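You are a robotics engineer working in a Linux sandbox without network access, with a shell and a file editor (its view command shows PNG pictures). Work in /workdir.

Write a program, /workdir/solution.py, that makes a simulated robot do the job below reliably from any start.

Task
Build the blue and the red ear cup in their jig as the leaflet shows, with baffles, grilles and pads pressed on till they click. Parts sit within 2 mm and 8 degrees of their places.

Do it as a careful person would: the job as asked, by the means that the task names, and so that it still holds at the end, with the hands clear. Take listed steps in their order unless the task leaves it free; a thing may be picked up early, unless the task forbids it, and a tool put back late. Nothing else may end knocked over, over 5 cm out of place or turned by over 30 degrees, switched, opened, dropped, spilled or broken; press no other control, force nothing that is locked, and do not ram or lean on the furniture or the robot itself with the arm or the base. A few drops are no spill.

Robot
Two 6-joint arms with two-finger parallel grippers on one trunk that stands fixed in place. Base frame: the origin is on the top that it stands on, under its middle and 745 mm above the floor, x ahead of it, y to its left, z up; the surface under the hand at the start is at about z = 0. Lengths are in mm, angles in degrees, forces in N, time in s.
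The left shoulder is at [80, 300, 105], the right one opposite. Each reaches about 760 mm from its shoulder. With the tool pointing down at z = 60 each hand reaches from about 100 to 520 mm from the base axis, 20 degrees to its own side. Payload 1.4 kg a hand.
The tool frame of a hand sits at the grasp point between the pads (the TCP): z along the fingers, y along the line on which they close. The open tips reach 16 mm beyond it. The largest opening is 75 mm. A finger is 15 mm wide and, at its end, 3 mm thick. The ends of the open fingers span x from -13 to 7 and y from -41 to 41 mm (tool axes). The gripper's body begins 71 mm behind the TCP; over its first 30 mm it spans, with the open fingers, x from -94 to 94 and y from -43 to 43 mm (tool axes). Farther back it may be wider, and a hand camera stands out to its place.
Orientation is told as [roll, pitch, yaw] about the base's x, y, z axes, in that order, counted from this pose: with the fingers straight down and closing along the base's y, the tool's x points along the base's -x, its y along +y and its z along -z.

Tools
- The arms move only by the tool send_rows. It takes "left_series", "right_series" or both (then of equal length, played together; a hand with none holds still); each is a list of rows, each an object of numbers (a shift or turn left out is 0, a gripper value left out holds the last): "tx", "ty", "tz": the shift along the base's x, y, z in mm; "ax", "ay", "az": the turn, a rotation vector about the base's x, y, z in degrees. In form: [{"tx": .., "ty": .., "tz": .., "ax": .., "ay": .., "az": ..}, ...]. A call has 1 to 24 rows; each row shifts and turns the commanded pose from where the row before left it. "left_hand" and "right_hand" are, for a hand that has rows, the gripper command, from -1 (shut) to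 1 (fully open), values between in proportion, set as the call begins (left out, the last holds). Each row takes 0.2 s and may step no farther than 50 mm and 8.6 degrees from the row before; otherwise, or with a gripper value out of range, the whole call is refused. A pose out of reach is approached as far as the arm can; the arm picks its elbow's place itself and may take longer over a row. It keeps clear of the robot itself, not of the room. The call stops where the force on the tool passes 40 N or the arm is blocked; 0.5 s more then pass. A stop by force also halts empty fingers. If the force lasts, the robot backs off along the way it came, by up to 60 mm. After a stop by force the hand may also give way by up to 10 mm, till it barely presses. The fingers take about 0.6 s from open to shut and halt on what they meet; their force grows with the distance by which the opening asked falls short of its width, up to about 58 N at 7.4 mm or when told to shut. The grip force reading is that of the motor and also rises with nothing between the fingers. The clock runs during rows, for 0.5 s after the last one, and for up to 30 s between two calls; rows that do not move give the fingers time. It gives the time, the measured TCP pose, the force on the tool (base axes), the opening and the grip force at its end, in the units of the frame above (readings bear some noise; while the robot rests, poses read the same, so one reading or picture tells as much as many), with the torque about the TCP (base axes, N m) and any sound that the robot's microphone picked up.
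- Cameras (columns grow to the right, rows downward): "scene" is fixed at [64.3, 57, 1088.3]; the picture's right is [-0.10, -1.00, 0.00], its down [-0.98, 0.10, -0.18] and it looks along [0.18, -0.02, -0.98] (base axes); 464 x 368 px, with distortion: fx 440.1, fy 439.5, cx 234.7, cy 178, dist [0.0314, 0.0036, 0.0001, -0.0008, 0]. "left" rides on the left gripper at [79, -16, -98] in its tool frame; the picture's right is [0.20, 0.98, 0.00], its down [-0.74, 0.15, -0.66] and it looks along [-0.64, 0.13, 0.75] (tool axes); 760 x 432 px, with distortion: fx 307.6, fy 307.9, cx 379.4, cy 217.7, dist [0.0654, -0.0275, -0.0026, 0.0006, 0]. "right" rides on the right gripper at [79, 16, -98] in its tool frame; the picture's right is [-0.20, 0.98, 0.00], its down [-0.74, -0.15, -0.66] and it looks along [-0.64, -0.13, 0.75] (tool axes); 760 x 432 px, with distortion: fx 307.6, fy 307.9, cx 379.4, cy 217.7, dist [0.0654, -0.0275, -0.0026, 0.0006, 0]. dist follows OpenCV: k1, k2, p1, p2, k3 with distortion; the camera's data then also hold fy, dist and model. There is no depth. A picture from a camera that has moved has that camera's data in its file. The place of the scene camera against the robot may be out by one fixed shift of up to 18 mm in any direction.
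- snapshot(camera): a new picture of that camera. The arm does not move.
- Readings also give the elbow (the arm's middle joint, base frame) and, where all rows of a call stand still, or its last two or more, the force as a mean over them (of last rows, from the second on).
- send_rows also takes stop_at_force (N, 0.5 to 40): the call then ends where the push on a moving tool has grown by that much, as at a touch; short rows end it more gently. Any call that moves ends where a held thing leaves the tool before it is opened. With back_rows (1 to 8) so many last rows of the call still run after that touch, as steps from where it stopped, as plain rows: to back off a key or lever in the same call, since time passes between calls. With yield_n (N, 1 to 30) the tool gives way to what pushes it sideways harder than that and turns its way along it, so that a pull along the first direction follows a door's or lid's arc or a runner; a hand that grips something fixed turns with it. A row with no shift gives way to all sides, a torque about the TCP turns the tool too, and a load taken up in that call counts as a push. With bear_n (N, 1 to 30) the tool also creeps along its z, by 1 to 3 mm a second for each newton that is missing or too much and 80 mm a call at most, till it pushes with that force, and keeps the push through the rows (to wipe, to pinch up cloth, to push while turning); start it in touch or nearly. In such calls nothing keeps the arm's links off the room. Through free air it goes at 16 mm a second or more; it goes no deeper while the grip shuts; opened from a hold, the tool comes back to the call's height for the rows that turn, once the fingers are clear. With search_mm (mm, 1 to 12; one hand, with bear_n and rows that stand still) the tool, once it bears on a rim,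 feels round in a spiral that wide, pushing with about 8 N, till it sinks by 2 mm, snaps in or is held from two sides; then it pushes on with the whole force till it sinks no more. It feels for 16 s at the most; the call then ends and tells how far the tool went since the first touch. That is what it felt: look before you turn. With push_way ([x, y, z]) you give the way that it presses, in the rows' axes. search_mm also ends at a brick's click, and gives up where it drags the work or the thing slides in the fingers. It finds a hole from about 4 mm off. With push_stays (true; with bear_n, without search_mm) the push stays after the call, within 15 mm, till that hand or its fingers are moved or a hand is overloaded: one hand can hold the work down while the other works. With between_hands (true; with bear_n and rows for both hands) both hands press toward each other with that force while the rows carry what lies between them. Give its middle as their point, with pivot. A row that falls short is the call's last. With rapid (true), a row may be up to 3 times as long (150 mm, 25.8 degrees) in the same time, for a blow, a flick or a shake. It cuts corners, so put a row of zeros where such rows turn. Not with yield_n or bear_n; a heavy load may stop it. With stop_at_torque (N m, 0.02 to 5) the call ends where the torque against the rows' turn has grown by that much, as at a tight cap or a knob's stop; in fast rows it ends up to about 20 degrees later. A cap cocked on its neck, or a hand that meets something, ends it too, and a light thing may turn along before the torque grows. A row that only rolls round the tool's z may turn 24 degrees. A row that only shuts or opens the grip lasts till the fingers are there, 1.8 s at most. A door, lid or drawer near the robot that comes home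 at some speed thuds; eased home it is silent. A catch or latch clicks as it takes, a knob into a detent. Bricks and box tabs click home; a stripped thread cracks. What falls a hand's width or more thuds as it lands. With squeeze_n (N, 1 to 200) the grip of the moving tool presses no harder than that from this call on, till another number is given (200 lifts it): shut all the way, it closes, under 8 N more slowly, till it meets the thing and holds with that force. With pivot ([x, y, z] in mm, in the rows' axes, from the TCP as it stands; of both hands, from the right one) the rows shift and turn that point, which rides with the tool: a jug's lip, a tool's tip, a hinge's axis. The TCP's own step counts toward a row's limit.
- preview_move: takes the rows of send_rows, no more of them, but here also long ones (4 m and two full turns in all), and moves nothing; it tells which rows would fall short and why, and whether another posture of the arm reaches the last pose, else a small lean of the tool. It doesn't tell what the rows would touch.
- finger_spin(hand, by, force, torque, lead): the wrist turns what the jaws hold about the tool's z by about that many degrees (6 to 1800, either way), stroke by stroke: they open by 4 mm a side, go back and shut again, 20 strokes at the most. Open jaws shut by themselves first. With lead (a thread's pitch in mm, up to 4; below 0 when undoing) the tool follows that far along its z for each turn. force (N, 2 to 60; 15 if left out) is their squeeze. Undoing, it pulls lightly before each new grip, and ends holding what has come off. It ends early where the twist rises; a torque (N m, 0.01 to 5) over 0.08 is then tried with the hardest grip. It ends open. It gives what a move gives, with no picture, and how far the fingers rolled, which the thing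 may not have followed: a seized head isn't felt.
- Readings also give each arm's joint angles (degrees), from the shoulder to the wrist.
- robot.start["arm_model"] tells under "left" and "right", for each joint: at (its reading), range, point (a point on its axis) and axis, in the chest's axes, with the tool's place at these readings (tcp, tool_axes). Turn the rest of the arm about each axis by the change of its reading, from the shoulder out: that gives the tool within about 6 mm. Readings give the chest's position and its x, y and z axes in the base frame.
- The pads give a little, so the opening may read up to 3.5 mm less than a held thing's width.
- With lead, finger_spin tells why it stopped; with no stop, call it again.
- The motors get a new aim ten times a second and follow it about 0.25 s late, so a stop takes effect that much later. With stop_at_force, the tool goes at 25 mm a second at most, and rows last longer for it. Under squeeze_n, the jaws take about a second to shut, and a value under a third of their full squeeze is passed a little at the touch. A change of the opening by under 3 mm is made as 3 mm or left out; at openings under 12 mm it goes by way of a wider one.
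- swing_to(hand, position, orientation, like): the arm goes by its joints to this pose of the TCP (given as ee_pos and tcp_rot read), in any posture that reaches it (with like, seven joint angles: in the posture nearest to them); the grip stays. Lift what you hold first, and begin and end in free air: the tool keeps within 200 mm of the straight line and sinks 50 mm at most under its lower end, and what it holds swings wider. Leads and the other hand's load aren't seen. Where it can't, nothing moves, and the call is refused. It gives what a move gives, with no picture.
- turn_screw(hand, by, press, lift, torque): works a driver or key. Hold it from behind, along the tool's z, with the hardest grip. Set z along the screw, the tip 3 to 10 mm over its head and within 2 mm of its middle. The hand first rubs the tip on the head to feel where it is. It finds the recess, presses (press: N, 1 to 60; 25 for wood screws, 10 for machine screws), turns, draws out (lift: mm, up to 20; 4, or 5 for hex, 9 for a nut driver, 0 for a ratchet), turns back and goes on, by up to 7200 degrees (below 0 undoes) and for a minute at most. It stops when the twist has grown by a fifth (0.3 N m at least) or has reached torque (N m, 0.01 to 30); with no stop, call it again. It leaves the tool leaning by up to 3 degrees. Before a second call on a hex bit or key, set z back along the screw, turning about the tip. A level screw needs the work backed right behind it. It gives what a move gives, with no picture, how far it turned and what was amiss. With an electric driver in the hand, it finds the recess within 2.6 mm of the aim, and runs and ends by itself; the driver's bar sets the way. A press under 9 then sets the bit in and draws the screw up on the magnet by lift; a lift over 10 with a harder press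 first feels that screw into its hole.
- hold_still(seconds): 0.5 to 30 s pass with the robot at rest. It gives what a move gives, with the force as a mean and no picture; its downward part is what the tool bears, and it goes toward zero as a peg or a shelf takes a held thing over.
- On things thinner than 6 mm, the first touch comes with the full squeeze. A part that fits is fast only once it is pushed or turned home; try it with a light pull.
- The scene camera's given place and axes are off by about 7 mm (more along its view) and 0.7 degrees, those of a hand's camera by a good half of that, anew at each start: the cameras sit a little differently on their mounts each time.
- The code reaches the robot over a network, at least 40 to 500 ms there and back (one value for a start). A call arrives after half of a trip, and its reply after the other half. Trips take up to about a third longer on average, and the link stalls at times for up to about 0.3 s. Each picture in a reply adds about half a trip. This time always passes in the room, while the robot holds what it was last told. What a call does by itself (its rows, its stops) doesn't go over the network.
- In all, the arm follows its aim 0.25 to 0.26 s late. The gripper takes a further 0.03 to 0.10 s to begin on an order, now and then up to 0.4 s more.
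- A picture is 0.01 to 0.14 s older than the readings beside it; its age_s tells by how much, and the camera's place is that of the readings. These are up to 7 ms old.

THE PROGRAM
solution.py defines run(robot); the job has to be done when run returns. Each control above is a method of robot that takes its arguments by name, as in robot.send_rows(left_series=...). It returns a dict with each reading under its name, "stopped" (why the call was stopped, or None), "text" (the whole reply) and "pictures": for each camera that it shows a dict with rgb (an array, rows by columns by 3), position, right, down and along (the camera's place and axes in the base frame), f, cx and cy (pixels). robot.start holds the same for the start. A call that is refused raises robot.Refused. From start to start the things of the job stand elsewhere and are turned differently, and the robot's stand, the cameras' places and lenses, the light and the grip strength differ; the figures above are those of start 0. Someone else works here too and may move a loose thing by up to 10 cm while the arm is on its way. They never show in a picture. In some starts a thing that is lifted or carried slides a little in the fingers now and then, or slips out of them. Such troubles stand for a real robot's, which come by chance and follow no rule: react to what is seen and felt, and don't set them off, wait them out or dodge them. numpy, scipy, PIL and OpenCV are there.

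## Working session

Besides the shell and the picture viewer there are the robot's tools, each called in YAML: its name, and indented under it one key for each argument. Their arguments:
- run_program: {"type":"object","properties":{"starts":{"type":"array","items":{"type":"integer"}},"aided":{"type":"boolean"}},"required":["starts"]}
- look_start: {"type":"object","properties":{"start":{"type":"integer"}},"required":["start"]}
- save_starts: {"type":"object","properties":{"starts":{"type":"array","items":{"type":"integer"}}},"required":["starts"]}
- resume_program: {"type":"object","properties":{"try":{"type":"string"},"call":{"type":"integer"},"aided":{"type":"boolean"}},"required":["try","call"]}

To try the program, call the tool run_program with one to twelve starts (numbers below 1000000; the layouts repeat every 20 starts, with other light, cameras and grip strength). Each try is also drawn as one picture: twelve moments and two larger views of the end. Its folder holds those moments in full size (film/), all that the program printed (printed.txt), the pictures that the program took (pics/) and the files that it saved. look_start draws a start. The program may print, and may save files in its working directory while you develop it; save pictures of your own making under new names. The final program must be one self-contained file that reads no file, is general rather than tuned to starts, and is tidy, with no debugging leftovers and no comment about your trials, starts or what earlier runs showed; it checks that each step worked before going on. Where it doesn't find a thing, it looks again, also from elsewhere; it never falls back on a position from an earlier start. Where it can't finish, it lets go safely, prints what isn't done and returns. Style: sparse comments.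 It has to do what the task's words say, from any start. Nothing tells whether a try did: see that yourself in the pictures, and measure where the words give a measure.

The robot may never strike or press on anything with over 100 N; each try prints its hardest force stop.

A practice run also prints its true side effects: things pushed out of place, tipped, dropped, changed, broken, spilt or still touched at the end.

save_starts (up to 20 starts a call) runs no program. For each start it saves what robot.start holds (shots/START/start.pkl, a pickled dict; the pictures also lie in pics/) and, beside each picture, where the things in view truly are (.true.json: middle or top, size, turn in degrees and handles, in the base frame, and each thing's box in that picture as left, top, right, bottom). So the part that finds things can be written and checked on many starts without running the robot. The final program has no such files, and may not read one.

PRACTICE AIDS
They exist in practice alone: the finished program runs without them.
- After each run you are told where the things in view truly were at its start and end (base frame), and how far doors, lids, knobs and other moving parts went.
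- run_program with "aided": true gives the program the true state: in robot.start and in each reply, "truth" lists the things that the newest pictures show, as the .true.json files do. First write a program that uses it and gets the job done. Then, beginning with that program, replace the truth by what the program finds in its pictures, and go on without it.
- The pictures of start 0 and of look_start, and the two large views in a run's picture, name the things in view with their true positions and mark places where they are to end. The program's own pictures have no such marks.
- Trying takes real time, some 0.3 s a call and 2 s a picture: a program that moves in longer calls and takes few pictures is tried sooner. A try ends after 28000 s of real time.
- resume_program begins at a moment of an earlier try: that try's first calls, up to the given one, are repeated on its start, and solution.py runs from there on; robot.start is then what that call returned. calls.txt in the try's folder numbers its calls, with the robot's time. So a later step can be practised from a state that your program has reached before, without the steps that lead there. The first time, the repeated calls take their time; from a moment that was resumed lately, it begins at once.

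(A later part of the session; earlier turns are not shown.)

run_program:
  starts: [122,123,124,125,126,127,128,129,130,131]

```text
start 122: the program ran to its end; ended at 1212 s after 1137 calls; force stops 0; side effects: none; picture: runs/049_start122/film.png
truly, at the start (base frame, mm): cup shell middle [400.0, 428.0, 12.0], turned 16.0 degrees; lamp lens middle [465.0, -130.0, 5.0], turned 83.0 degrees; round lamp board middle [229.0, 399.0, 7.0], turned -12.0 degrees; speaker driver middle [437.0, 37.0, 6.0], turned -153.0 degrees; cup shell middle [171.0, -287.0, 12.0], turned -80.0 degrees; lamp lens middle [475.0, -212.0, 5.0], turned -151.0 degrees; round lamp board middle [468.0, -451.0, 7.0], turned -99.0 degrees; speaker driver middle [322.0, -133.0, 14.0], turned -149.0 degrees; baffle ring middle [399.0, 310.0, 18.0], turned -90.0 degrees; speaker grille middle [397.0, 181.0, 10.0], turned -92.0 degrees; ear pad middle [211.0, -23.0, 8.0], turned 59.0 degrees; baffle ring middle [399.0, -380.0, 18.0], turned -90.0 degrees; speaker grille middle [317.0, -385.0, 16.0], turned -90.0 degrees; ear pad middle [291.0, -229.0, 14.0], turned 126.0 degrees; small pad carton middle [657.0, 445.0, 50.0], turned -92.0 degrees; leaflet middle [611.0, -54.0, 133.0], turned -92.0 degrees
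truly, at the end (base frame, mm): cup shell middle [297.0, 18.0, 20.0], turned -49.0 degrees; cup shell middle [296.0, -87.0, 20.0], turned -23.0 degrees; speaker driver middle [296.0, -88.0, 36.0], turned 175.0 degrees; baffle ring middle [297.0, 18.0, 33.0], turned -140.0 degrees; speaker grille middle [297.0, 18.0, 41.0], turned -125.0 degrees; ear pad middle [297.0, 18.0, 46.0], turned 81.0 degrees; baffle ring middle [296.0, -87.0, 33.0], turned -35.0 degrees; speaker grille middle [296.0, -87.0, 41.0], turned -25.0 degrees; ear pad middle [296.0, -87.0, 46.0], turned 170.0 degrees; small pad carton middle [657.0, 445.0, 50.0], turned -92.0 degrees; small driver carton middle [657.0, -505.0, 50.0], turned -95.0 degrees
Trying again: the fingers caught on something by a board
Trying again: a board is not where it was
Both cups are built.

start 123: the program ran to its end; ended at 988 s after 887 calls; force stops 0; side effects: none; picture: runs/049_start123/film.png
truly, at the start (base frame, mm): cup shell middle [127.0, 149.0, 12.0], turned 44.0 degrees; lamp lens middle [392.0, 460.0, 5.0], turned 14.0 degrees; round lamp board middle [163.0, -17.0, 7.0], turned -100.0 degrees; speaker driver middle [415.0, 26.0, 6.0], turned 36.0 degrees; cup shell middle [440.0, -70.0, 12.0], turned -174.0 degrees; lamp lens middle [96.0, -122.0, 5.0], turned -168.0 degrees; round lamp board middle [448.0, -135.0, 7.0], turned -159.0 degrees; speaker driver middle [357.0, -67.0, 6.0], turned -108.0 degrees; baffle ring middle [399.0, 360.0, 18.0], turned -90.0 degrees; speaker grille middle [317.0, 365.0, 16.0], turned -90.0 degrees; ear pad middle [372.0, 249.0, 14.0], turned -155.0 degrees; baffle ring middle [400.0, -331.0, 18.0], turned -95.0 degrees; speaker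 grille middle [315.0, -267.0, 12.0], turned -84.0 degrees; ear pad middle [600.0, -214.0, 8.0], turned -29.0 degrees; leaflet middle [622.0, 74.0, 133.0], turned -94.0 degrees; small driver carton middle [657.0, -455.0, 50.0], turned -95.0 degrees
truly, at the end (base frame, mm): cup shell middle [297.0, 68.0, 20.0], turned -1.0 degrees; cup shell middle [297.0, -38.0, 20.0], turned 174.0 degrees; baffle ring middle [297.0, 68.0, 33.0], turned -149.0 degrees; speaker grille middle [297.0, 68.0, 41.0], turned -151.0 degrees; ear pad middle [297.0, 68.0, 46.0], turned 176.0 degrees; baffle ring middle [297.0, -38.0, 33.0], turned -47.0 degrees; speaker grille middle [297.0, -38.0, 41.0], turned -103.0 degrees; ear pad middle [297.0, -38.0, 46.0], turned -31.0 degrees; small driver carton middle [657.0, -455.0, 50.0], turned -95.0 degrees; small pad carton middle [657.0, 495.0, 50.0], turned -92.0 degrees
Trying again: there is no clear way to a free place
Both cups are built.

start 124: the program ran to its end; ended at 1033 s after 954 calls; force stops 0; side effects: none; picture: runs/049_start124/film.png
truly, at the start (base frame, mm): cup shell middle [419.0, 285.0, 18.0], turned -146.0 degrees; lamp lens middle [195.0, 476.0, 5.0], turned -136.0 degrees; round lamp board middle [359.0, 100.0, 7.0], turned 154.0 degrees; speaker driver middle [426.0, 79.0, 6.0], turned 145.0 degrees; cup shell middle [505.0, -350.0, 12.0], turned 104.0 degrees; lamp lens middle [273.0, -152.0, 11.0], turned 136.0 degrees; round lamp board middle [399.0, 3.0, 7.0], turned -69.0 degrees; speaker driver middle [360.0, -133.0, 12.0], turned 147.0 degrees; baffle ring middle [399.0, 411.0, 18.0], turned -87.0 degrees; speaker grille middle [317.0, 415.0, 16.0], turned -90.0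 degrees; ear pad middle [424.0, 169.0, 8.0], turned -165.0 degrees; baffle ring middle [399.0, -280.0, 18.0], turned -90.0 degrees; speaker grille middle [347.0, -212.0, 10.0], turned -85.0 degrees; ear pad middle [174.0, -283.0, 8.0], turned -88.0 degrees; small driver carton middle [657.0, -405.0, 50.0], turned -95.0 degrees; leaflet middle [613.0, -43.0, 133.0], turned -86.0 degrees
truly, at the end (base frame, mm): cup shell middle [296.0, 118.0, 20.0], turned 177.0 degrees; cup shell middle [297.0, 13.0, 20.0], turned 170.0 degrees; baffle ring middle [296.0, 118.0, 33.0], turned -138.0 degrees; speaker grille middle [296.0, 118.0, 41.0], turned -157.0 degrees; ear pad middle [296.0, 118.0, 46.0], turned -126.0 degrees; baffle ring middle [297.0, 13.0, 33.0], turned -38.0 degrees; speaker grille middle [297.0, 13.0, 41.0], turned -50.0 degrees; ear pad middle [297.0, 13.0, 46.0], turned -174.0 degrees; small driver carton middle [657.0, -405.0, 50.0], turned -95.0 degrees
Trying again: a grille is not where it was
Both cups are built.

start 125: the program ran to its end; ended at 1432 s after 941 calls; force stops 0; side effects: none; picture: runs/049_start125/film.png
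truly, at the start (base frame, mm): cup shell middle [572.0, 313.0, 12.0], turned -57.0 degrees; lamp lens middle [210.0, 97.0, 5.0], turned -33.0 degrees; round lamp board middle [466.0, 206.0, 7.0], turned -140.0 degrees; speaker driver middle [286.0, 61.0, 14.0], turned -159.0 degrees; cup shell middle [287.0, -120.0, 18.0], turned 118.0 degrees; lamp lens middle [207.0, -285.0, 5.0], turned 150.0 degrees; round lamp board middle [259.0, -21.0, 15.0], turned 90.0 degrees; speaker driver middle [470.0, 42.0, 6.0], turned -160.0 degrees; baffle ring middle [399.0, 410.0, 18.0], turned -90.0 degrees; speaker grille middle [374.0, 316.0, 10.0], turned -101.0 degrees; ear pad middle [438.0, 126.0, 8.0], turned 63.0 degrees; baffle ring middle [399.0, -280.0, 18.0], turned -90.0 degrees; speaker grille middle [317.0, -285.0, 16.0], turned -90.0 degrees; ear pad middle [179.0, -159.0, 8.0], turned 80.0 degrees; small driver carton middle [657.0, -405.0, 50.0], turned -95.0 degrees; leaflet middle [627.0, 26.0, 133.0], turned -92.0 degrees
truly, at the end (base frame, mm): cup shell middle [296.0, 117.0, 20.0], turned -4.0 degrees; cup shell middle [297.0, 12.0, 20.0], turned 128.0 degrees; baffle ring middle [296.0, 117.0, 33.0], turned -142.0 degrees; speaker grille middle [296.0, 117.0, 41.0], turned -138.0 degrees; ear pad middle [296.0, 117.0, 46.0], turned 55.0 degrees; baffle ring middle [297.0, 12.0, 33.0], turned -37.0 degrees; speaker grille middle [297.0, 12.0, 41.0], turned -39.0 degrees; ear pad middle [297.0, 12.0, 46.0], turned 29.0 degrees; small driver carton middle [657.0, -405.0, 50.0], turned -95.0 degrees
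Both cups are built.

start 126: the program ran to its end; ended at 1439 s after 947 calls; force stops 0; side effects: none; picture: runs/049_start126/film.png
truly, at the start (base frame, mm): cup shell middle [436.0, -60.0, 12.0], turned 65.0 degrees; lamp lens middle [350.0, 365.0, 5.0], turned -68.0 degrees; round lamp board middle [133.0, 183.0, 7.0], turned 55.0 degrees; speaker driver middle [200.0, -48.0, 6.0], turned 8.0 degrees; cup shell middle [437.0, -174.0, 12.0], turned -123.0 degrees; lamp lens middle [251.0, -47.0, 13.0], turned -127.0 degrees; round lamp board middle [297.0, -100.0, 15.0], turned -156.0 degrees; speaker driver middle [373.0, -305.0, 12.0], turned 157.0 degrees; baffle ring middle [399.0, 260.0, 18.0], turned -90.0 degrees; speaker grille middle [317.0, 265.0, 16.0], turned -90.0 degrees; ear pad middle [338.0, 119.0, 14.0], turned 171.0 degrees; baffle ring middle [399.0, -430.0, 18.0], turned -90.0 degrees; speaker grille middle [317.0, -435.0, 16.0], turned -90.0 degrees; ear pad middle [167.0, -222.0, 8.0], turned -26.0 degrees; small pad carton middle [657.0, 395.0, 50.0], turned -92.0 degrees; leaflet middle [605.0, -6.0, 133.0], turned -87.0 degrees
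truly, at the end (base frame, mm): cup shell middle [296.0, -32.0, 20.0], turned 38.0 degrees; cup shell middle [296.0, -138.0, 20.0], turned -160.0 degrees; baffle ring middle [296.0, -32.0, 33.0], turned -145.0 degrees; speaker grille middle [296.0, -32.0, 41.0], turned -89.0 degrees; ear pad middle [296.0, -32.0, 46.0], turned 149.0 degrees; baffle ring middle [296.0, -138.0, 33.0], turned -41.0 degrees; speaker grille middle [296.0, -138.0, 41.0], turned -27.0 degrees; ear pad middle [296.0, -138.0, 46.0], turned 26.0 degrees; small pad carton middle [657.0, 395.0, 50.0], turned -92.0 degrees
Trying again: a grille sits badly in the fingers
Both cups are built.

start 127: the program ran to its end; ended at 987 s after 863 calls; force stops 0; side effects: none; picture: runs/049_start127/film.png
truly, at the start (base frame, mm): cup shell middle [462.0, 224.0, 15.0], turned -27.0 degrees; lamp lens middle [391.0, 20.0, 5.0], turned -7.0 degrees; round lamp board middle [432.0, 119.0, 7.0], turned 48.0 degrees; speaker driver middle [255.0, 180.0, 9.0], turned -82.0 degrees; cup shell middle [245.0, -89.0, 12.0], turned -146.0 degrees; lamp lens middle [469.0, -129.0, 5.0], turned 105.0 degrees; round lamp board middle [173.0, -214.0, 7.0], turned -18.0 degrees; speaker driver middle [417.0, -59.0, 6.0], turned 140.0 degrees; baffle ring middle [398.0, 409.0, 18.0], turned -88.0 degrees; speaker grille middle [317.0, 415.0, 16.0], turned -90.0 degrees; ear pad middle [423.0, 317.0, 14.0], turned 16.0 degrees; baffle ring middle [399.0, -280.0, 18.0], turned -90.0 degrees; speaker grille middle [379.0, -199.0, 10.0], turned -117.0 degrees; ear pad middle [195.0, 50.0, 8.0], turned 81.0 degrees; small driver carton middle [657.0, -405.0, 50.0], turned -95.0 degrees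; leaflet middle [618.0, 26.0, 133.0], turned -91.0 degrees
truly, at the end (base frame, mm): cup shell middle [297.0, 118.0, 20.0], turned 43.0 degrees; cup shell middle [296.0, 12.0, 20.0], turned -138.0 degrees; baffle ring middle [297.0, 118.0, 33.0], turned -137.0 degrees; speaker grille middle [297.0, 118.0, 41.0], turned -160.0 degrees; ear pad middle [297.0, 118.0, 46.0], turned -24.0 degrees; baffle ring middle [296.0, 12.0, 33.0], turned -36.0 degrees; speaker grille middle [296.0, 12.0, 41.0], turned -81.0 degrees; ear pad middle [296.0, 12.0, 46.0], turned 52.0 degrees; small driver carton middle [657.0, -405.0, 50.0], turned -95.0 degrees
Trying again: a pad does not sit well in the red cup
Both cups are built.

start 128: the program ran to its end; ended at 1064 s after 866 calls; force stops 0; side effects: none; picture: runs/049_start128/film.png
truly, at the start (base frame, mm): cup shell middle [327.0, 128.0, 18.0], turned 141.0 degrees; lamp lens middle [492.0, 223.0, 5.0], turned -112.0 degrees; round lamp board middle [430.0, 96.0, 7.0], turned -139.0 degrees; speaker driver middle [440.0, -42.0, 6.0], turned 110.0 degrees; cup shell middle [446.0, -158.0, 17.0], turned -164.0 degrees; lamp lens middle [271.0, 26.0, 13.0], turned 72.0 degrees; round lamp board middle [426.0, 16.0, 7.0], turned 177.0 degrees; speaker driver middle [202.0, -1.0, 6.0], turned -105.0 degrees; baffle ring middle [399.0, 360.0, 18.0], turned -90.0 degrees; speaker grille middle [363.0, 282.0, 10.0], turned -119.0 degrees; ear pad middle [115.0, 61.0, 8.0], turned 109.0 degrees; baffle ring middle [399.0, -330.0, 18.0], turned -90.0 degrees; speaker grille middle [317.0, -335.0, 16.0], turned -90.0 degrees; ear pad middle [262.0, -144.0, 12.0], turned 9.0 degrees;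 small driver carton middle [657.0, -455.0, 50.0], turned -95.0 degrees; small pad carton middle [657.0, 495.0, 50.0], turned -92.0 degrees
truly, at the end (base frame, mm): cup shell middle [296.0, 67.0, 20.0], turned 169.0 degrees; cup shell middle [296.0, -37.0, 20.0], turned -116.0 degrees; baffle ring middle [296.0, 67.0, 33.0], turned -149.0 degrees; speaker grille middle [296.0, 67.0, 41.0], turned -161.0 degrees; ear pad middle [296.0, 67.0, 46.0], turned 140.0 degrees; baffle ring middle [296.0, -37.0, 33.0], turned -43.0 degrees; speaker grille middle [296.0, -37.0, 41.0], turned -41.0 degrees; ear pad middle [296.0, -37.0, 46.0], turned 39.0 degrees; small driver carton middle [657.0, -455.0, 50.0], turned -95.0 degrees; small pad carton middle [657.0, 495.0, 50.0], turned -92.0 degrees
Trying again: there is no clear way to a lens
Both cups are built.

start 129: the program ran to its end; ended at 1144 s after 1042 calls; force stops 0; side effects: none; picture: runs/049_start129/film.png
truly, at the start (base frame, mm): cup shell middle [364.0, 336.0, 18.0], turned 55.0 degrees; lamp lens middle [429.0, 133.0, 5.0], turned -83.0 degrees; round lamp board middle [487.0, 478.0, 7.0], turned 23.0 degrees; speaker driver middle [293.0, 227.0, 11.0], turned -138.0 degrees; cup shell middle [237.0, -290.0, 12.0], turned -28.0 degrees; lamp lens middle [219.0, -44.0, 5.0], turned -111.0 degrees; round lamp board middle [131.0, -111.0, 7.0], turned 3.0 degrees; speaker driver middle [379.0, -360.0, 6.0], turned -52.0 degrees; baffle ring middle [399.0, 460.0, 18.0], turned -90.0 degrees; speaker grille middle [317.0, 465.0, 16.0], turned -90.0 degrees; ear pad middle [183.0, 291.0, 8.0], turned 68.0 degrees; baffle ring middle [399.0, -230.0, 18.0], turned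 -90.0 degrees; speaker grille middle [317.0, -235.0, 16.0], turned -90.0 degrees; leaflet middle [587.0, 175.0, 133.0], turned -85.0 degrees; small driver carton middle [657.0, -355.0, 50.0], turned -95.0 degrees; small pad carton middle [657.0, 595.0, 50.0], turned -92.0 degrees
truly, at the end (base frame, mm): cup shell middle [297.0, 168.0, 20.0], turned 11.0 degrees; cup shell middle [298.0, 63.0, 20.0], turned -21.0 degrees; baffle ring middle [297.0, 168.0, 33.0], turned -149.0 degrees; speaker grille middle [297.0, 168.0, 41.0], turned -163.0 degrees; ear pad middle [297.0, 168.0, 46.0], turned 99.0 degrees; baffle ring middle [298.0, 63.0, 33.0], turned -46.0 degrees; speaker grille middle [298.0, 63.0, 41.0], turned -51.0 degrees; ear pad middle [298.0, 63.0, 46.0], turned -28.0 degrees; small driver carton middle [657.0, -355.0, 50.0], turned -95.0 degrees; leaflet middle [587.0, 175.0, 133.0], turned -85.0 degrees
Trying again: there is no clear way to a board
Both cups are built.

start 130: the program ran to its end; ended at 1122 s after 902 calls; force stops 0; side effects: none; picture: runs/049_start130/film.png
truly, at the start (base frame, mm): cup shell middle [423.0, -84.0, 12.0], turned -97.0 degrees; lamp lens middle [239.0, 118.0, 5.0], turned -173.0 degrees; round lamp board middle [327.0, -34.0, 15.0], turned 133.0 degrees; speaker driver middle [223.0, 396.0, 6.0], turned -177.0 degrees; cup shell middle [336.0, -278.0, 18.0], turned 26.0 degrees; lamp lens middle [311.0, 26.0, 13.0], turned 46.0 degrees; round lamp board middle [255.0, -274.0, 7.0], turned 111.0 degrees; speaker driver middle [343.0, -117.0, 14.0], turned -71.0 degrees; baffle ring middle [399.0, 310.0, 18.0], turned -90.0 degrees; speaker grille middle [399.0, 237.0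, 10.0], turned -96.0 degrees; ear pad middle [410.0, 9.0, 8.0], turned -137.0 degrees; baffle ring middle [399.0, -380.0, 18.0], turned -90.0 degrees; speaker grille middle [317.0, -385.0, 16.0], turned -90.0 degrees; ear pad middle [323.0, -520.0, 8.0], turned 120.0 degrees; leaflet middle [593.0, -59.0, 133.0], turned -88.0 degrees; small pad carton middle [657.0, 445.0, 50.0], turned -92.0 degrees
truly, at the end (base frame, mm): cup shell middle [296.0, 18.0, 20.0], turned -44.0 degrees; cup shell middle [296.0, -88.0, 20.0], turned 68.0 degrees; baffle ring middle [296.0, 18.0, 33.0], turned -140.0 degrees; speaker grille middle [296.0, 18.0, 41.0], turned -130.0 degrees; ear pad middle [296.0, 18.0, 46.0], turned -125.0 degrees; baffle ring middle [296.0, -88.0, 33.0], turned -34.0 degrees; speaker grille middle [296.0, -88.0, 41.0], turned -26.0 degrees; ear pad middle [296.0, -88.0, 46.0], turned -169.0 degrees; small pad carton middle [657.0, 445.0, 50.0], turned -92.0 degrees; small driver carton middle [657.0, -505.0, 50.0], turned -95.0 degrees
Both cups are built.

start 131: the program ran to its end; ended at 1105 s after 881 calls; force stops 0; side effects: none; picture: runs/049_start131/film.png
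truly, at the start (base frame, mm): cup shell middle [422.0, 87.0, 12.0], turned 37.0 degrees; lamp lens middle [267.0, 453.0, 8.0], turned -11.0 degrees; round lamp board middle [287.0, 232.0, 13.0], turned 10.0 degrees; speaker driver middle [239.0, 129.0, 10.0], turned 141.0 degrees; cup shell middle [517.0, -268.0, 12.0], turned 2.0 degrees; lamp lens middle [432.0, -356.0, 5.0], turned 1.0 degrees; round lamp board middle [216.0, -342.0, 7.0], turned 143.0 degrees; speaker driver middle [261.0, -15.0, 14.0], turned 76.0 degrees; baffle ring middle [399.0, 410.0, 18.0], turned -90.0 degrees; speaker grille middle [317.0, 415.0, 16.0], turned -90.0 degrees; ear pad middle [354.0, 320.0, 14.0], turned 13.0 degrees; baffle ring middle [399.0, -280.0, 18.0], turned -90.0 degrees; speaker grille middle [317.0, -285.0, 16.0], turned -90.0 degrees; ear pad middle [326.0, -149.0, 14.0], turned 103.0 degrees; small driver carton middle [657.0, -405.0, 50.0], turned -95.0 degrees; leaflet middle [589.0, 40.0, 133.0], turned -92.0 degrees
truly, at the end (base frame, mm): cup shell middle [297.0, 118.0, 20.0], turned 74.0 degrees; cup shell middle [297.0, 12.0, 20.0], turned 69.0 degrees; baffle ring middle [297.0, 118.0, 33.0], turned -142.0 degrees; speaker grille middle [297.0, 118.0, 41.0], turned -157.0 degrees; ear pad middle [297.0, 118.0, 46.0], turned -40.0 degrees; baffle ring middle [297.0, 12.0, 33.0], turned -38.0 degrees; speaker grille middle [297.0, 12.0, 41.0], turned -41.0 degrees; ear pad middle [297.0, 12.0, 46.0], turned 125.0 degrees; small driver carton middle [657.0, -405.0, 50.0], turned -95.0 degrees
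Both cups are built.
```

```bash
cd /workdir; cmp solution.py dev/solution_v2.py && echo same; ls runs/049_start122; ls runs/049_start122/pics | head -8; ls runs/049_start122/pics | wc -l; ls runs/049_start122/film; head -5 runs/049_start122/calls.txt; cat dev/fin.py; df -h /workdir | tail -1
```

```text
same
calls.txt
film
film.png
pics
printed.txt
solution.py
000_left.json
000_left.png
000_right.json
000_right.png
000_scene.json
000_scene.png
008_left.json
008_left.png
388
00_0s.png
01_38s.png
02_73s.png
03_133s.png
04_207s.png
05_290s.png
06_397s.png
07_552s.png
08_725s.png
09_893s.png
10_1046s.png
11_1212s.png
1 1.6 s send_rows
2 3.3 s send_rows
3 3.5 s preview_move
4 5.8 s send_rows
5 5.9 s preview_move
"""true final state of the parts in each cup, and the first picture at which a seated lens or board was upset"""
import sys,glob,os,pickle; sys.path.insert(0,'/workdir/dev')
import devtools as D, numpy as np
m=D.load()
Z=dict(shell=20,lens=13.5,board=21,baffle=33,driver=36,grille=41,pad=46)
for pat in sys.argv[1:]:
  for run in sorted(glob.glob(f'/workdir/runs/{pat}*')):
    if not os.path.exists(run+'/data.pkl'): continue
    d=pickle.load(open(run+'/data.pkl','rb')); b=d['bench']
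    if not d['truths'] or not d['truths'][-1]: continue
    out=[]
    for c in ('blue','red'):
        seat=m.seat_of(b,c,'shell')[:3,3]; last={}; ok={}; upset={}
        for i,T in enumerate(d['truths']):
            here={D.KIND[t['name']]:t for t in T if t['name'] in D.KIND and np.hypot(*(t['centre']-seat)[:2])<12 and abs(t['centre'][2]-Z[D.KIND[t['name']]])<6}
            for k,t in here.items():
                if 'shell' not in here: continue
                off=np.array(t['centre'])-np.r_[here['shell']['centre'][:2],Z[k]]
                good=np.hypot(*off[:2])<1.6 and abs(off[2])<1.1 and t['tilt']<4 and (k!='board' or abs(abs(t['yaw'])-90)<6)
                last[k]=(good,off,t['tilt'],t['yaw'],i)
                if ok.get(k) and not good and k in('lens','board') and 'baffle' in here: upset.setdefault(k,i)
                ok[k]=ok.get(k) or good
        out.append(c+': '+' '.join((k[:2] if k!='board' else f"bo{v[3]:.0f}")+('' if v[0] else f'!{v[1]}t{v[2]}y{v[3]}') for k,v in sorted(last.items(),key=lambda kv:list(Z).index(kv[0])))+(f' upset {upset}' if upset else ''))
    print(os.path.basename(run),' | '.join(out))
/dev/vda        252G   28G   54G  35% /
```

View /workdir/runs/049_start127/film.png

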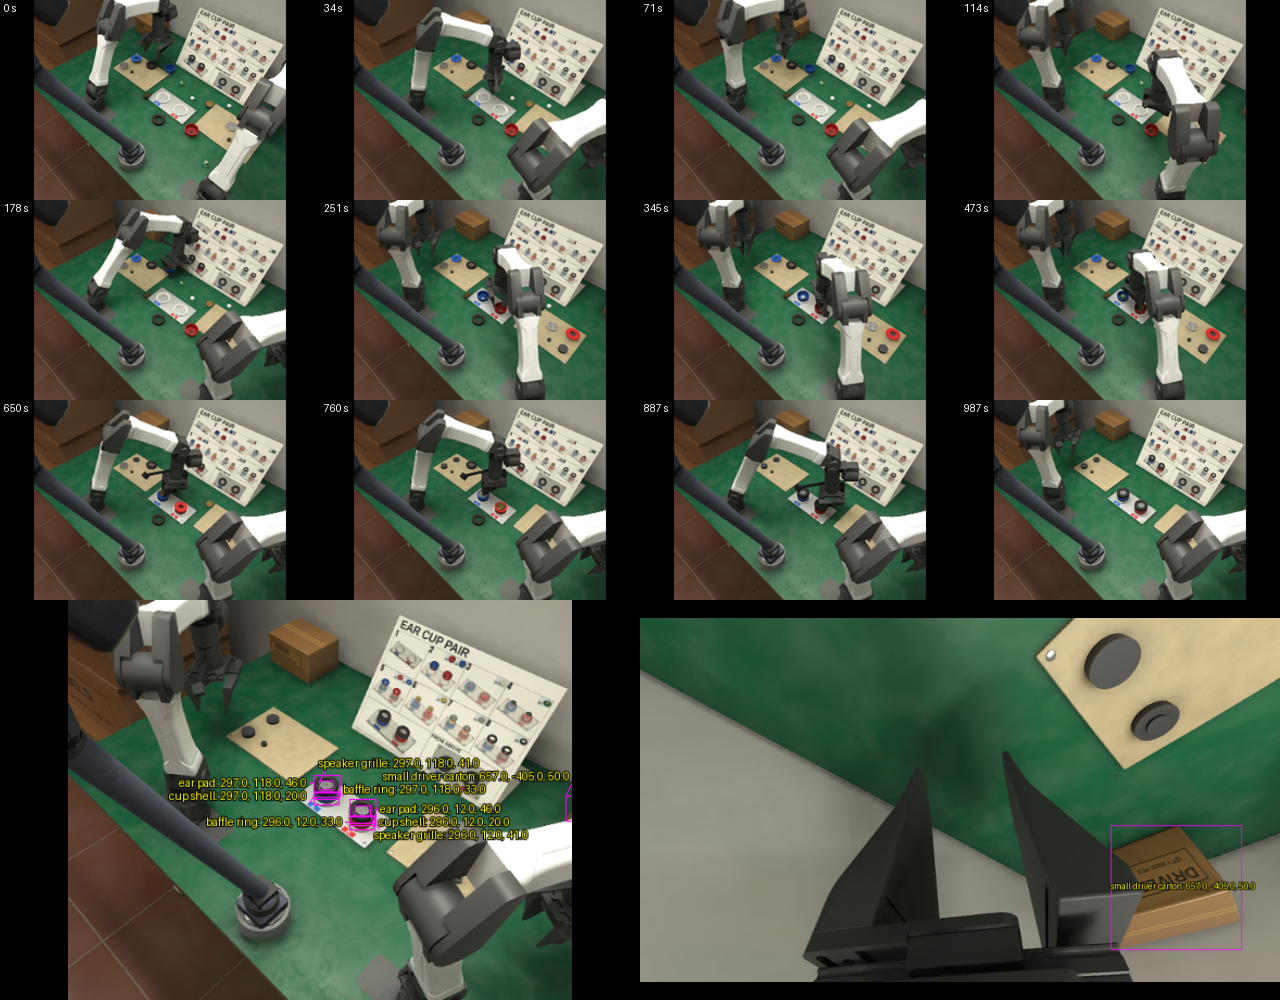

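```bash
cd /workdir; cmp solution.py dev/solution_v2.py && echo same; cat runs/049_start122/pics/008_left.json | head -40; ls runs/049_start122/pics | tail -4; sed -n '8p;9p' runs/049_start122/calls.txt
```

```text
same
{"position": [246.5, 209.2, 267.2], "right": [0.4069, 0.9135, -0.0063], "down": [0.5686, -0.248, 0.7843], "along": [0.7149, -0.3227, -0.6203], "f": 307.6, "cx": 379.4, "cy": 217.7, "fy": 307.9, "dist": [0.0654, -0.0275, -0.0026, 0.0006, 0], "model": "radial", "age_s": 0.046}995_right.json
995_right.png
999_right.json
999_right.png
8 8.6 s preview_move
9 10.4 s send_rows
```

run_program:
  starts: [132,133,134,135,136,137,138,139,140,141]

```text
start 132: the program ran to its end; ended at 1548 s after 1029 calls; force stops 0; side effects: none; picture: runs/050_start132/film.png
truly, at the start (base frame, mm): cup shell middle [538.0, 175.0, 12.0], turned -63.0 degrees; lamp lens middle [432.0, -164.0, 5.0], turned 166.0 degrees; round lamp board middle [388.0, -62.0, 7.0], turned -103.0 degrees; speaker driver middle [438.0, 312.0, 6.0], turned 163.0 degrees; cup shell middle [351.0, -376.0, 18.0], turned 8.0 degrees; lamp lens middle [416.0, -240.0, 5.0], turned 29.0 degrees; round lamp board middle [384.0, -182.0, 7.0], turned 80.0 degrees; speaker driver middle [288.0, -133.0, 14.0], turned 18.0 degrees; baffle ring middle [399.0, 210.0, 18.0], turned -90.0 degrees; speaker grille middle [340.0, 127.0, 10.0], turned -125.0 degrees; ear pad middle [209.0, 197.0, 8.0], turned -157.0 degrees; baffle ring middle [399.0, -480.0, 18.0], turned -90.0 degrees; speaker grille middle [317.0, -485.0, 16.0], turned -90.0 degrees; ear pad middle [507.0, -405.0, 8.0], turned -63.0 degrees; small pad carton middle [657.0, 345.0, 50.0], turned -92.0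 degrees; leaflet middle [617.0, -96.0, 133.0], turned -88.0 degrees
truly, at the end (base frame, mm): cup shell middle [296.0, -83.0, 20.0], turned -124.0 degrees; cup shell middle [296.0, -187.0, 20.0], turned 47.0 degrees; baffle ring middle [296.0, -83.0, 33.0], turned -130.0 degrees; speaker grille middle [296.0, -83.0, 41.0], turned -158.0 degrees; ear pad middle [296.0, -83.0, 46.0], turned -123.0 degrees; baffle ring middle [296.0, -187.0, 33.0], turned -34.0 degrees; speaker grille middle [296.0, -187.0, 41.0], turned -63.0 degrees; ear pad middle [296.0, -187.0, 46.0], turned -20.0 degrees; small pad carton middle [657.0, 345.0, 50.0], turned -92.0 degrees
Trying again: the fingers caught on something by a shell
Trying again: a grille sits badly in the fingers
Trying again: there is no clear way to a pad
Both cups are built.

start 133: the program ran to its end; ended at 1173 s after 993 calls; force stops 0; side effects: none; picture: runs/050_start133/film.png
truly, at the start (base frame, mm): cup shell middle [199.0, 376.0, 12.0], turned 88.0 degrees; lamp lens middle [403.0, -12.0, 5.0], turned 2.0 degrees; round lamp board middle [288.0, -70.0, 15.0], turned -14.0 degrees; speaker driver middle [262.0, 186.0, 9.0], turned 9.0 degrees; cup shell middle [587.0, -249.0, 12.0], turned 85.0 degrees; lamp lens middle [313.0, 155.0, 11.0], turned 83.0 degrees; round lamp board middle [440.0, -125.0, 7.0], turned 72.0 degrees; speaker driver middle [514.0, -206.0, 6.0], turned 154.0 degrees; baffle ring middle [399.0, 310.0, 18.0], turned -90.0 degrees; speaker grille middle [317.0, 315.0, 16.0], turned -90.0 degrees; ear pad middle [430.0, 49.0, 8.0], turned 94.0 degrees; baffle ring middle [399.0, -380.0, 18.0], turned -90.0 degrees; speaker grille middle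 [317.0, -385.0, 16.0], turned -90.0 degrees; ear pad middle [425.0, -508.0, 8.0], turned -119.0 degrees; leaflet middle [600.0, 71.0, 133.0], turned -96.0 degrees; small pad carton middle [657.0, 445.0, 50.0], turned -92.0 degrees
truly, at the end (base frame, mm): cup shell middle [297.0, 16.0, 20.0], turned -67.0 degrees; cup shell middle [296.0, -88.0, 20.0], turned 128.0 degrees; baffle ring middle [297.0, 16.0, 33.0], turned -139.0 degrees; speaker grille middle [297.0, 16.0, 41.0], turned -139.0 degrees; ear pad middle [297.0, 16.0, 46.0], turned 135.0 degrees; baffle ring middle [296.0, -88.0, 33.0], turned -34.0 degrees; speaker grille middle [296.0, -88.0, 41.0], turned -25.0 degrees; ear pad middle [296.0, -88.0, 46.0], turned -48.0 degrees; small pad carton middle [657.0, 445.0, 50.0], turned -92.0 degrees; small driver carton middle [657.0, -505.0, 50.0], turned -95.0 degrees
Trying again: a shell is not where it was
Both cups are built.

start 134: the program ran to its end; ended at 1161 s after 1209 calls; force stops 0; side effects: none; picture: runs/050_start134/film.png
truly, at the start (base frame, mm): cup shell middle [450.0, 134.0, 17.0], turned -7.0 degrees; lamp lens middle [386.0, 250.0, 11.0], turned 21.0 degrees; round lamp board middle [166.0, 320.0, 7.0], turned -106.0 degrees; speaker driver middle [132.0, 207.0, 6.0], turned -21.0 degrees; cup shell middle [452.0, -26.0, 12.0], turned 61.0 degrees; lamp lens middle [199.0, -134.0, 5.0], turned 133.0 degrees; round lamp board middle [417.0, -137.0, 7.0], turned 70.0 degrees; speaker driver middle [468.0, 60.0, 6.0], turned -82.0 degrees; baffle ring middle [399.0, 310.0, 18.0], turned -90.0 degrees; speaker grille middle [317.0, 315.0, 16.0], turned -90.0 degrees; ear pad middle [385.0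, 430.0, 8.0], turned 56.0 degrees; baffle ring middle [399.0, -380.0, 18.0], turned -90.0 degrees; speaker grille middle [319.0, -326.0, 12.0], turned -87.0 degrees; ear pad middle [240.0, -57.0, 15.0], turned 121.0 degrees; small pad carton middle [657.0, 445.0, 50.0], turned -92.0 degrees; leaflet middle [619.0, -68.0, 133.0], turned -87.0 degrees
truly, at the end (base frame, mm): cup shell middle [296.0, 17.0, 20.0], turned 64.0 degrees; cup shell middle [296.0, -88.0, 20.0], turned 28.0 degrees; baffle ring middle [296.0, 17.0, 33.0], turned -139.0 degrees; speaker grille middle [296.0, 17.0, 41.0], turned -151.0 degrees; ear pad middle [296.0, 17.0, 46.0], turned -10.0 degrees; baffle ring middle [296.0, -88.0, 33.0], turned -33.0 degrees; speaker grille middle [296.0, -88.0, 41.0], turned -71.0 degrees; ear pad middle [296.0, -88.0, 46.0], turned 149.0 degrees; small pad carton middle [657.0, 445.0, 50.0], turned -92.0 degrees; small driver carton middle [657.0, -505.0, 50.0], turned -95.0 degrees
Trying again: a board is not where it was
Both cups are built.

start 135: the program ran to its end; ended at 1350 s after 1010 calls; force stops 1, the hardest at 40 N; side effects: none; picture: runs/050_start135/film.png
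truly, at the start (base frame, mm): cup shell middle [282.0, 179.0, 18.0], turned 7.0 degrees; lamp lens middle [350.0, -58.0, 5.0], turned -98.0 degrees; round lamp board middle [421.0, 132.0, 7.0], turned -90.0 degrees; speaker driver middle [297.0, 107.0, 14.0], turned 25.0 degrees; cup shell middle [439.0, 44.0, 12.0], turned -41.0 degrees; lamp lens middle [357.0, 38.0, 9.0], turned 87.0 degrees; round lamp board middle [469.0, -34.0, 7.0], turned 136.0 degrees; speaker driver middle [289.0, -47.0, 10.0], turned 177.0 degrees; baffle ring middle [399.0, 410.0, 18.0], turned -90.0 degrees; speaker grille middle [317.0, 415.0, 16.0], turned -90.0 degrees; ear pad middle [358.0, 321.0, 14.0], turned -48.0 degrees; baffle ring middle [399.0, -280.0, 18.0], turned -90.0 degrees; speaker grille middle [317.0, -285.0, 16.0], turned -90.0 degrees; ear pad middle [462.0, -188.0, 12.0], turned 97.0 degrees; small driver carton middle [657.0, -405.0, 50.0], turned -95.0 degrees; leaflet middle [613.0, 34.0, 133.0], turned -92.0 degrees
truly, at the end (base frame, mm): cup shell middle [296.0, 118.0, 20.0], turned 44.0 degrees; cup shell middle [297.0, 13.0, 20.0], turned -3.0 degrees; baffle ring middle [296.0, 118.0, 33.0], turned -142.0 degrees; speaker grille middle [296.0, 118.0, 41.0], turned -158.0 degrees; ear pad middle [296.0, 118.0, 46.0], turned -88.0 degrees; baffle ring middle [297.0, 13.0, 33.0], turned -36.0 degrees; speaker grille middle [297.0, 13.0, 41.0], turned -36.0 degrees; ear pad middle [297.0, 13.0, 46.0], turned -45.0 degrees; small driver carton middle [657.0, -405.0, 50.0], turned -95.0 degrees
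Both cups are built.

start 136: the program ran to its end; ended at 1117 s after 906 calls; force stops 0; side effects: none; picture: runs/050_start136/film.png
truly, at the start (base frame, mm): cup shell middle [153.0, 186.0, 12.0], turned -116.0 degrees; lamp lens middle [388.0, -3.0, 5.0], turned -7.0 degrees; round lamp board middle [216.0, 315.0, 7.0], turned -156.0 degrees; speaker driver middle [545.0, 218.0, 6.0], turned 155.0 degrees; cup shell middle [152.0, -101.0, 12.0], turned -68.0 degrees; lamp lens middle [418.0, -52.0, 5.0], turned 146.0 degrees; round lamp board middle [430.0, -110.0, 7.0], turned -152.0 degrees; baffle ring middle [398.0, 310.0, 18.0], turned -85.0 degrees; speaker grille middle [363.0, 207.0, 10.0], turned -79.0 degrees; ear pad middle [200.0, 91.0, 8.0], turned -48.0 degrees; baffle ring middle [399.0, -380.0, 18.0], turned -90.0 degrees; speaker grille middle [314.0, -287.0, 10.0], turned -84.0 degrees; ear pad middle [390.0, -232.0, 14.0], turned -166.0 degrees; small pad carton middle [657.0, 445.0, 50.0], turned -92.0 degrees; leaflet middle [614.0, -66.0, 133.0], turned -92.0 degrees; small driver carton middle [657.0, -505.0, 50.0], turned -95.0 degrees
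truly, at the end (base frame, mm): cup shell middle [296.0, 17.0, 20.0], turned 162.0 degrees; cup shell middle [297.0, -88.0, 20.0], turned -61.0 degrees; baffle ring middle [296.0, 17.0, 33.0], turned -134.0 degrees; speaker grille middle [296.0, 17.0, 41.0], turned -113.0 degrees; ear pad middle [296.0, 17.0, 46.0], turned -41.0 degrees; baffle ring middle [297.0, -88.0, 33.0], turned -35.0 degrees; speaker grille middle [297.0, -88.0, 41.0], turned -80.0 degrees; ear pad middle [297.0, -88.0, 46.0], turned -140.0 degrees; small pad carton middle [657.0, 445.0, 50.0], turned -92.0 degrees; small driver carton middle [657.0, -505.0, 50.0], turned -95.0 degrees
Trying again: there is no clear way to a driver
Both cups are built.

start 137: the program ran to its end; ended at 1172 s after 1720 calls; force stops 0; side effects: none; picture: runs/050_start137/film.png
truly, at the start (base frame, mm): cup shell middle [236.0, -58.0, 19.0], turned -20.0 degrees; lamp lens middle [247.0, 301.0, 11.0], turned 43.0 degrees; speaker driver middle [73.0, 166.0, 6.0], turned 141.0 degrees; cup shell middle [360.0, 20.0, 12.0], turned -167.0 degrees; lamp lens middle [424.0, -324.0, 5.0], turned -91.0 degrees; round lamp board middle [216.0, 80.0, 15.0], turned -135.0 degrees; speaker driver middle [366.0, 108.0, 6.0], turned -79.0 degrees; baffle ring middle [349.0, 411.0, 18.0], turned -89.0 degrees; speaker grille middle [267.0, 415.0, 16.0], turned -90.0 degrees; ear pad middle [323.0, 326.0, 14.0], turned -143.0 degrees; baffle ring middle [348.0, -279.0, 18.0], turned -93.0 degrees; speaker grille middle [291.0, -190.0, 10.0], turned -94.0 degrees; ear pad middle [414.0, -192.0, 12.0], turned -176.0 degrees; leaflet middle [535.0, 118.0, 133.0], turned -98.0 degrees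; small driver carton middle [607.0, -405.0, 50.0], turned -95.0 degrees; small pad carton middle [607.0, 545.0, 50.0], turned -92.0 degrees
truly, at the end (base frame, mm): cup shell middle [246.0, 117.0, 20.0], turned 11.0 degrees; cup shell middle [247.0, 14.0, 20.0], turned 179.0 degrees; baffle ring middle [246.0, 117.0, 33.0], turned -151.0 degrees; speaker grille middle [246.0, 117.0, 41.0], turned -152.0 degrees; ear pad middle [246.0, 117.0, 46.0], turned 173.0 degrees; baffle ring middle [247.0, 14.0, 33.0], turned -35.0 degrees; speaker grille middle [247.0, 14.0, 41.0], turned -66.0 degrees; ear pad middle [247.0, 14.0, 46.0], turned -131.0 degrees; small driver carton middle [607.0, -405.0, 50.0], turned -95.0 degrees; small pad carton middle [607.0, 545.0, 50.0], turned -92.0 degrees; leaflet middle [535.0, 118.0, 133.0], turned -98.0 degrees
Both cups are built.

start 138: the program ran to its end; ended at 1460 s after 1101 calls; force stops 0; side effects: none; picture: runs/050_start138/film.png
truly, at the start (base frame, mm): cup shell middle [381.0, 180.0, 12.0], turned 100.0 degrees; lamp lens middle [176.0, 190.0, 5.0], turned -57.0 degrees; round lamp board middle [348.0, 59.0, 7.0], turned 7.0 degrees; speaker driver middle [202.0, 22.0, 14.0], turned -43.0 degrees; cup shell middle [405.0, -94.0, 16.0], turned -150.0 degrees; lamp lens middle [171.0, 109.0, 5.0], turned -4.0 degrees; round lamp board middle [429.0, -7.0, 7.0], turned -75.0 degrees; speaker driver middle [193.0, -87.0, 6.0], turned 124.0 degrees; baffle ring middle [349.0, 410.0, 18.0], turned -90.0 degrees; speaker grille middle [328.0, 323.0, 10.0], turned -61.0 degrees; ear pad middle [541.0, 317.0, 8.0], turned 38.0 degrees; baffle ring middle [348.0, -281.0, 18.0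], turned -90.0 degrees; speaker grille middle [339.0, -195.0, 10.0], turned -122.0 degrees; ear pad middle [310.0, -21.0, 14.0], turned 83.0 degrees; small driver carton middle [607.0, -405.0, 50.0], turned -95.0 degrees; leaflet middle [583.0, 25.0, 133.0], turned -91.0 degrees
truly, at the end (base frame, mm): cup shell middle [246.0, 118.0, 20.0], turned 86.0 degrees; cup shell middle [247.0, 12.0, 20.0], turned -90.0 degrees; baffle ring middle [246.0, 118.0, 33.0], turned -152.0 degrees; speaker grille middle [246.0, 118.0, 41.0], turned -105.0 degrees; ear pad middle [246.0, 118.0, 46.0], turned -51.0 degrees; baffle ring middle [247.0, 12.0, 33.0], turned -29.0 degrees; speaker grille middle [247.0, 12.0, 41.0], turned -82.0 degrees; ear pad middle [247.0, 12.0, 46.0], turned 127.0 degrees; small driver carton middle [607.0, -405.0, 50.0], turned -95.0 degrees; small pad carton middle [607.0, 545.0, 50.0], turned -92.0 degrees
Trying again: a driver is not where it was
Both cups are built.

start 139: the program ran to its end; ended at 1001 s after 947 calls; force stops 0; side effects: none; picture: runs/050_start139/film.png
truly, at the start (base frame, mm): cup shell middle [356.0, 94.0, 17.0], turned -113.0 degrees; lamp lens middle [290.0, -80.0, 13.0], turned 35.0 degrees; round lamp board middle [181.0, 64.0, 7.0], turned 14.0 degrees; speaker driver middle [144.0, 217.0, 6.0], turned 0.0 degrees; cup shell middle [439.0, 34.0, 12.0], turned 93.0 degrees; lamp lens middle [447.0, -124.0, 5.0], turned -59.0 degrees; round lamp board middle [183.0, -75.0, 7.0], turned 84.0 degrees; speaker driver middle [151.0, -326.0, 6.0], turned 132.0 degrees; baffle ring middle [399.0, 310.0, 18.0], turned -90.0 degrees; speaker grille middle [317.0, 315.0, 16.0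], turned -90.0 degrees; ear pad middle [330.0, 202.0, 14.0], turned -7.0 degrees; baffle ring middle [399.0, -380.0, 18.0], turned -90.0 degrees; speaker grille middle [324.0, -322.0, 12.0], turned -76.0 degrees; ear pad middle [322.0, -500.0, 8.0], turned 7.0 degrees; small pad carton middle [657.0, 445.0, 50.0], turned -92.0 degrees; leaflet middle [599.0, -18.0, 133.0], turned -91.0 degrees
truly, at the end (base frame, mm): cup shell middle [296.0, 18.0, 20.0], turned -117.0 degrees; cup shell middle [297.0, -87.0, 20.0], turned 76.0 degrees; baffle ring middle [296.0, 18.0, 33.0], turned -137.0 degrees; speaker grille middle [296.0, 18.0, 41.0], turned -139.0 degrees; ear pad middle [296.0, 18.0, 46.0], turned -40.0 degrees; baffle ring middle [297.0, -87.0, 33.0], turned -32.0 degrees; speaker grille middle [297.0, -87.0, 41.0], turned -36.0 degrees; ear pad middle [297.0, -87.0, 46.0], turned 93.0 degrees; small pad carton middle [657.0, 445.0, 50.0], turned -92.0 degrees; small driver carton middle [657.0, -505.0, 50.0], turned -95.0 degrees
Both cups are built.

start 140: the program ran to its end; ended at 1109 s after 917 calls; force stops 0; side effects: none; picture: runs/050_start140/film.png
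truly, at the start (base frame, mm): cup shell middle [413.0, 142.0, 18.0], turned -28.0 degrees; lamp lens middle [306.0, -36.0, 13.0], turned -8.0 degrees; round lamp board middle [463.0, 285.0, 7.0], turned 18.0 degrees; speaker driver middle [220.0, 249.0, 6.0], turned 97.0 degrees; cup shell middle [524.0, -395.0, 12.0], turned 29.0 degrees; lamp lens middle [448.0, -256.0, 8.0], turned 19.0 degrees; round lamp board middle [423.0, -203.0, 13.0], turned -57.0 degrees; speaker driver middle [431.0, -46.0, 6.0], turned -120.0 degrees; baffle ring middle [399.0, 310.0, 18.0], turned -90.0 degrees; speaker grille middle [328.0, 250.0, 11.0], turned -102.0 degrees; ear pad middle [445.0, 28.0, 8.0], turned -92.0 degrees; baffle ring middle [399.0, -380.0, 18.0], turned -90.0 degrees; speaker grille middle [373.0, -276.0, 10.0], turned -75.0 degrees; ear pad middle [420.0, -128.0, 8.0], turned 64.0 degrees; small pad carton middle [657.0, 445.0, 50.0], turned -92.0 degrees; small driver carton middle [657.0, -505.0, 50.0], turned -95.0 degrees
truly, at the end (base frame, mm): cup shell middle [297.0, 18.0, 20.0], turned -48.0 degrees; cup shell middle [296.0, -87.0, 20.0], turned 88.0 degrees; baffle ring middle [297.0, 18.0, 33.0], turned -138.0 degrees; speaker grille middle [297.0, 18.0, 41.0], turned -141.0 degrees; ear pad middle [297.0, 18.0, 46.0], turned -143.0 degrees; baffle ring middle [296.0, -87.0, 33.0], turned -35.0 degrees; speaker grille middle [296.0, -87.0, 41.0], turned -33.0 degrees; ear pad middle [296.0, -87.0, 46.0], turned 79.0 degrees; small pad carton middle [657.0, 445.0, 50.0], turned -92.0 degrees; small driver carton middle [657.0, -505.0, 50.0], turned -95.0 degrees
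Trying again: a shell is not where it was
Trying again: a lens is not where it was
Both cups are built.

start 141: the program ran to its end; ended at 1133 s after 938 calls; force stops 0; side effects: none; picture: runs/050_start141/film.png
truly, at the start (base frame, mm): cup shell middle [114.0, 128.0, 12.0], turned -61.0 degrees; lamp lens middle [507.0, 291.0, 5.0], turned -159.0 degrees; round lamp board middle [325.0, 165.0, 13.0], turned -112.0 degrees; speaker driver middle [201.0, 23.0, 6.0], turned 61.0 degrees; cup shell middle [286.0, -313.0, 18.0], turned 144.0 degrees; lamp lens middle [390.0, 46.0, 5.0], turned -127.0 degrees; round lamp board middle [395.0, -130.0, 7.0], turned -64.0 degrees; speaker driver middle [500.0, -406.0, 6.0], turned 22.0 degrees; baffle ring middle [399.0, 260.0, 18.0], turned -90.0 degrees; speaker grille middle [317.0, 265.0, 16.0], turned -90.0 degrees; ear pad middle [496.0, 220.0, 8.0], turned 117.0 degrees; baffle ring middle [399.0, -430.0, 18.0], turned -90.0 degrees; speaker grille middle [317.0, -435.0, 16.0], turned -90.0 degrees; ear pad middle [266.0, -219.0, 12.0], turned -58.0 degrees; leaflet middle [600.0, -89.0, 133.0], turned -93.0 degrees; small pad carton middle [657.0, 395.0, 50.0], turned -92.0 degrees
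truly, at the end (base frame, mm): cup shell middle [297.0, -32.0, 20.0], turned -101.0 degrees; cup shell middle [297.0, -137.0, 20.0], turned -151.0 degrees; baffle ring middle [297.0, -32.0, 33.0], turned -144.0 degrees; speaker grille middle [297.0, -32.0, 41.0], turned -138.0 degrees; ear pad middle [297.0, -32.0, 46.0], turned 62.0 degrees; baffle ring middle [297.0, -137.0, 33.0], turned -23.0 degrees; speaker grille middle [297.0, -137.0, 41.0], turned -29.0 degrees; ear pad middle [297.0, -137.0, 46.0], turned -80.0 degrees
Trying again: a driver is not where it was
Both cups are built.
```

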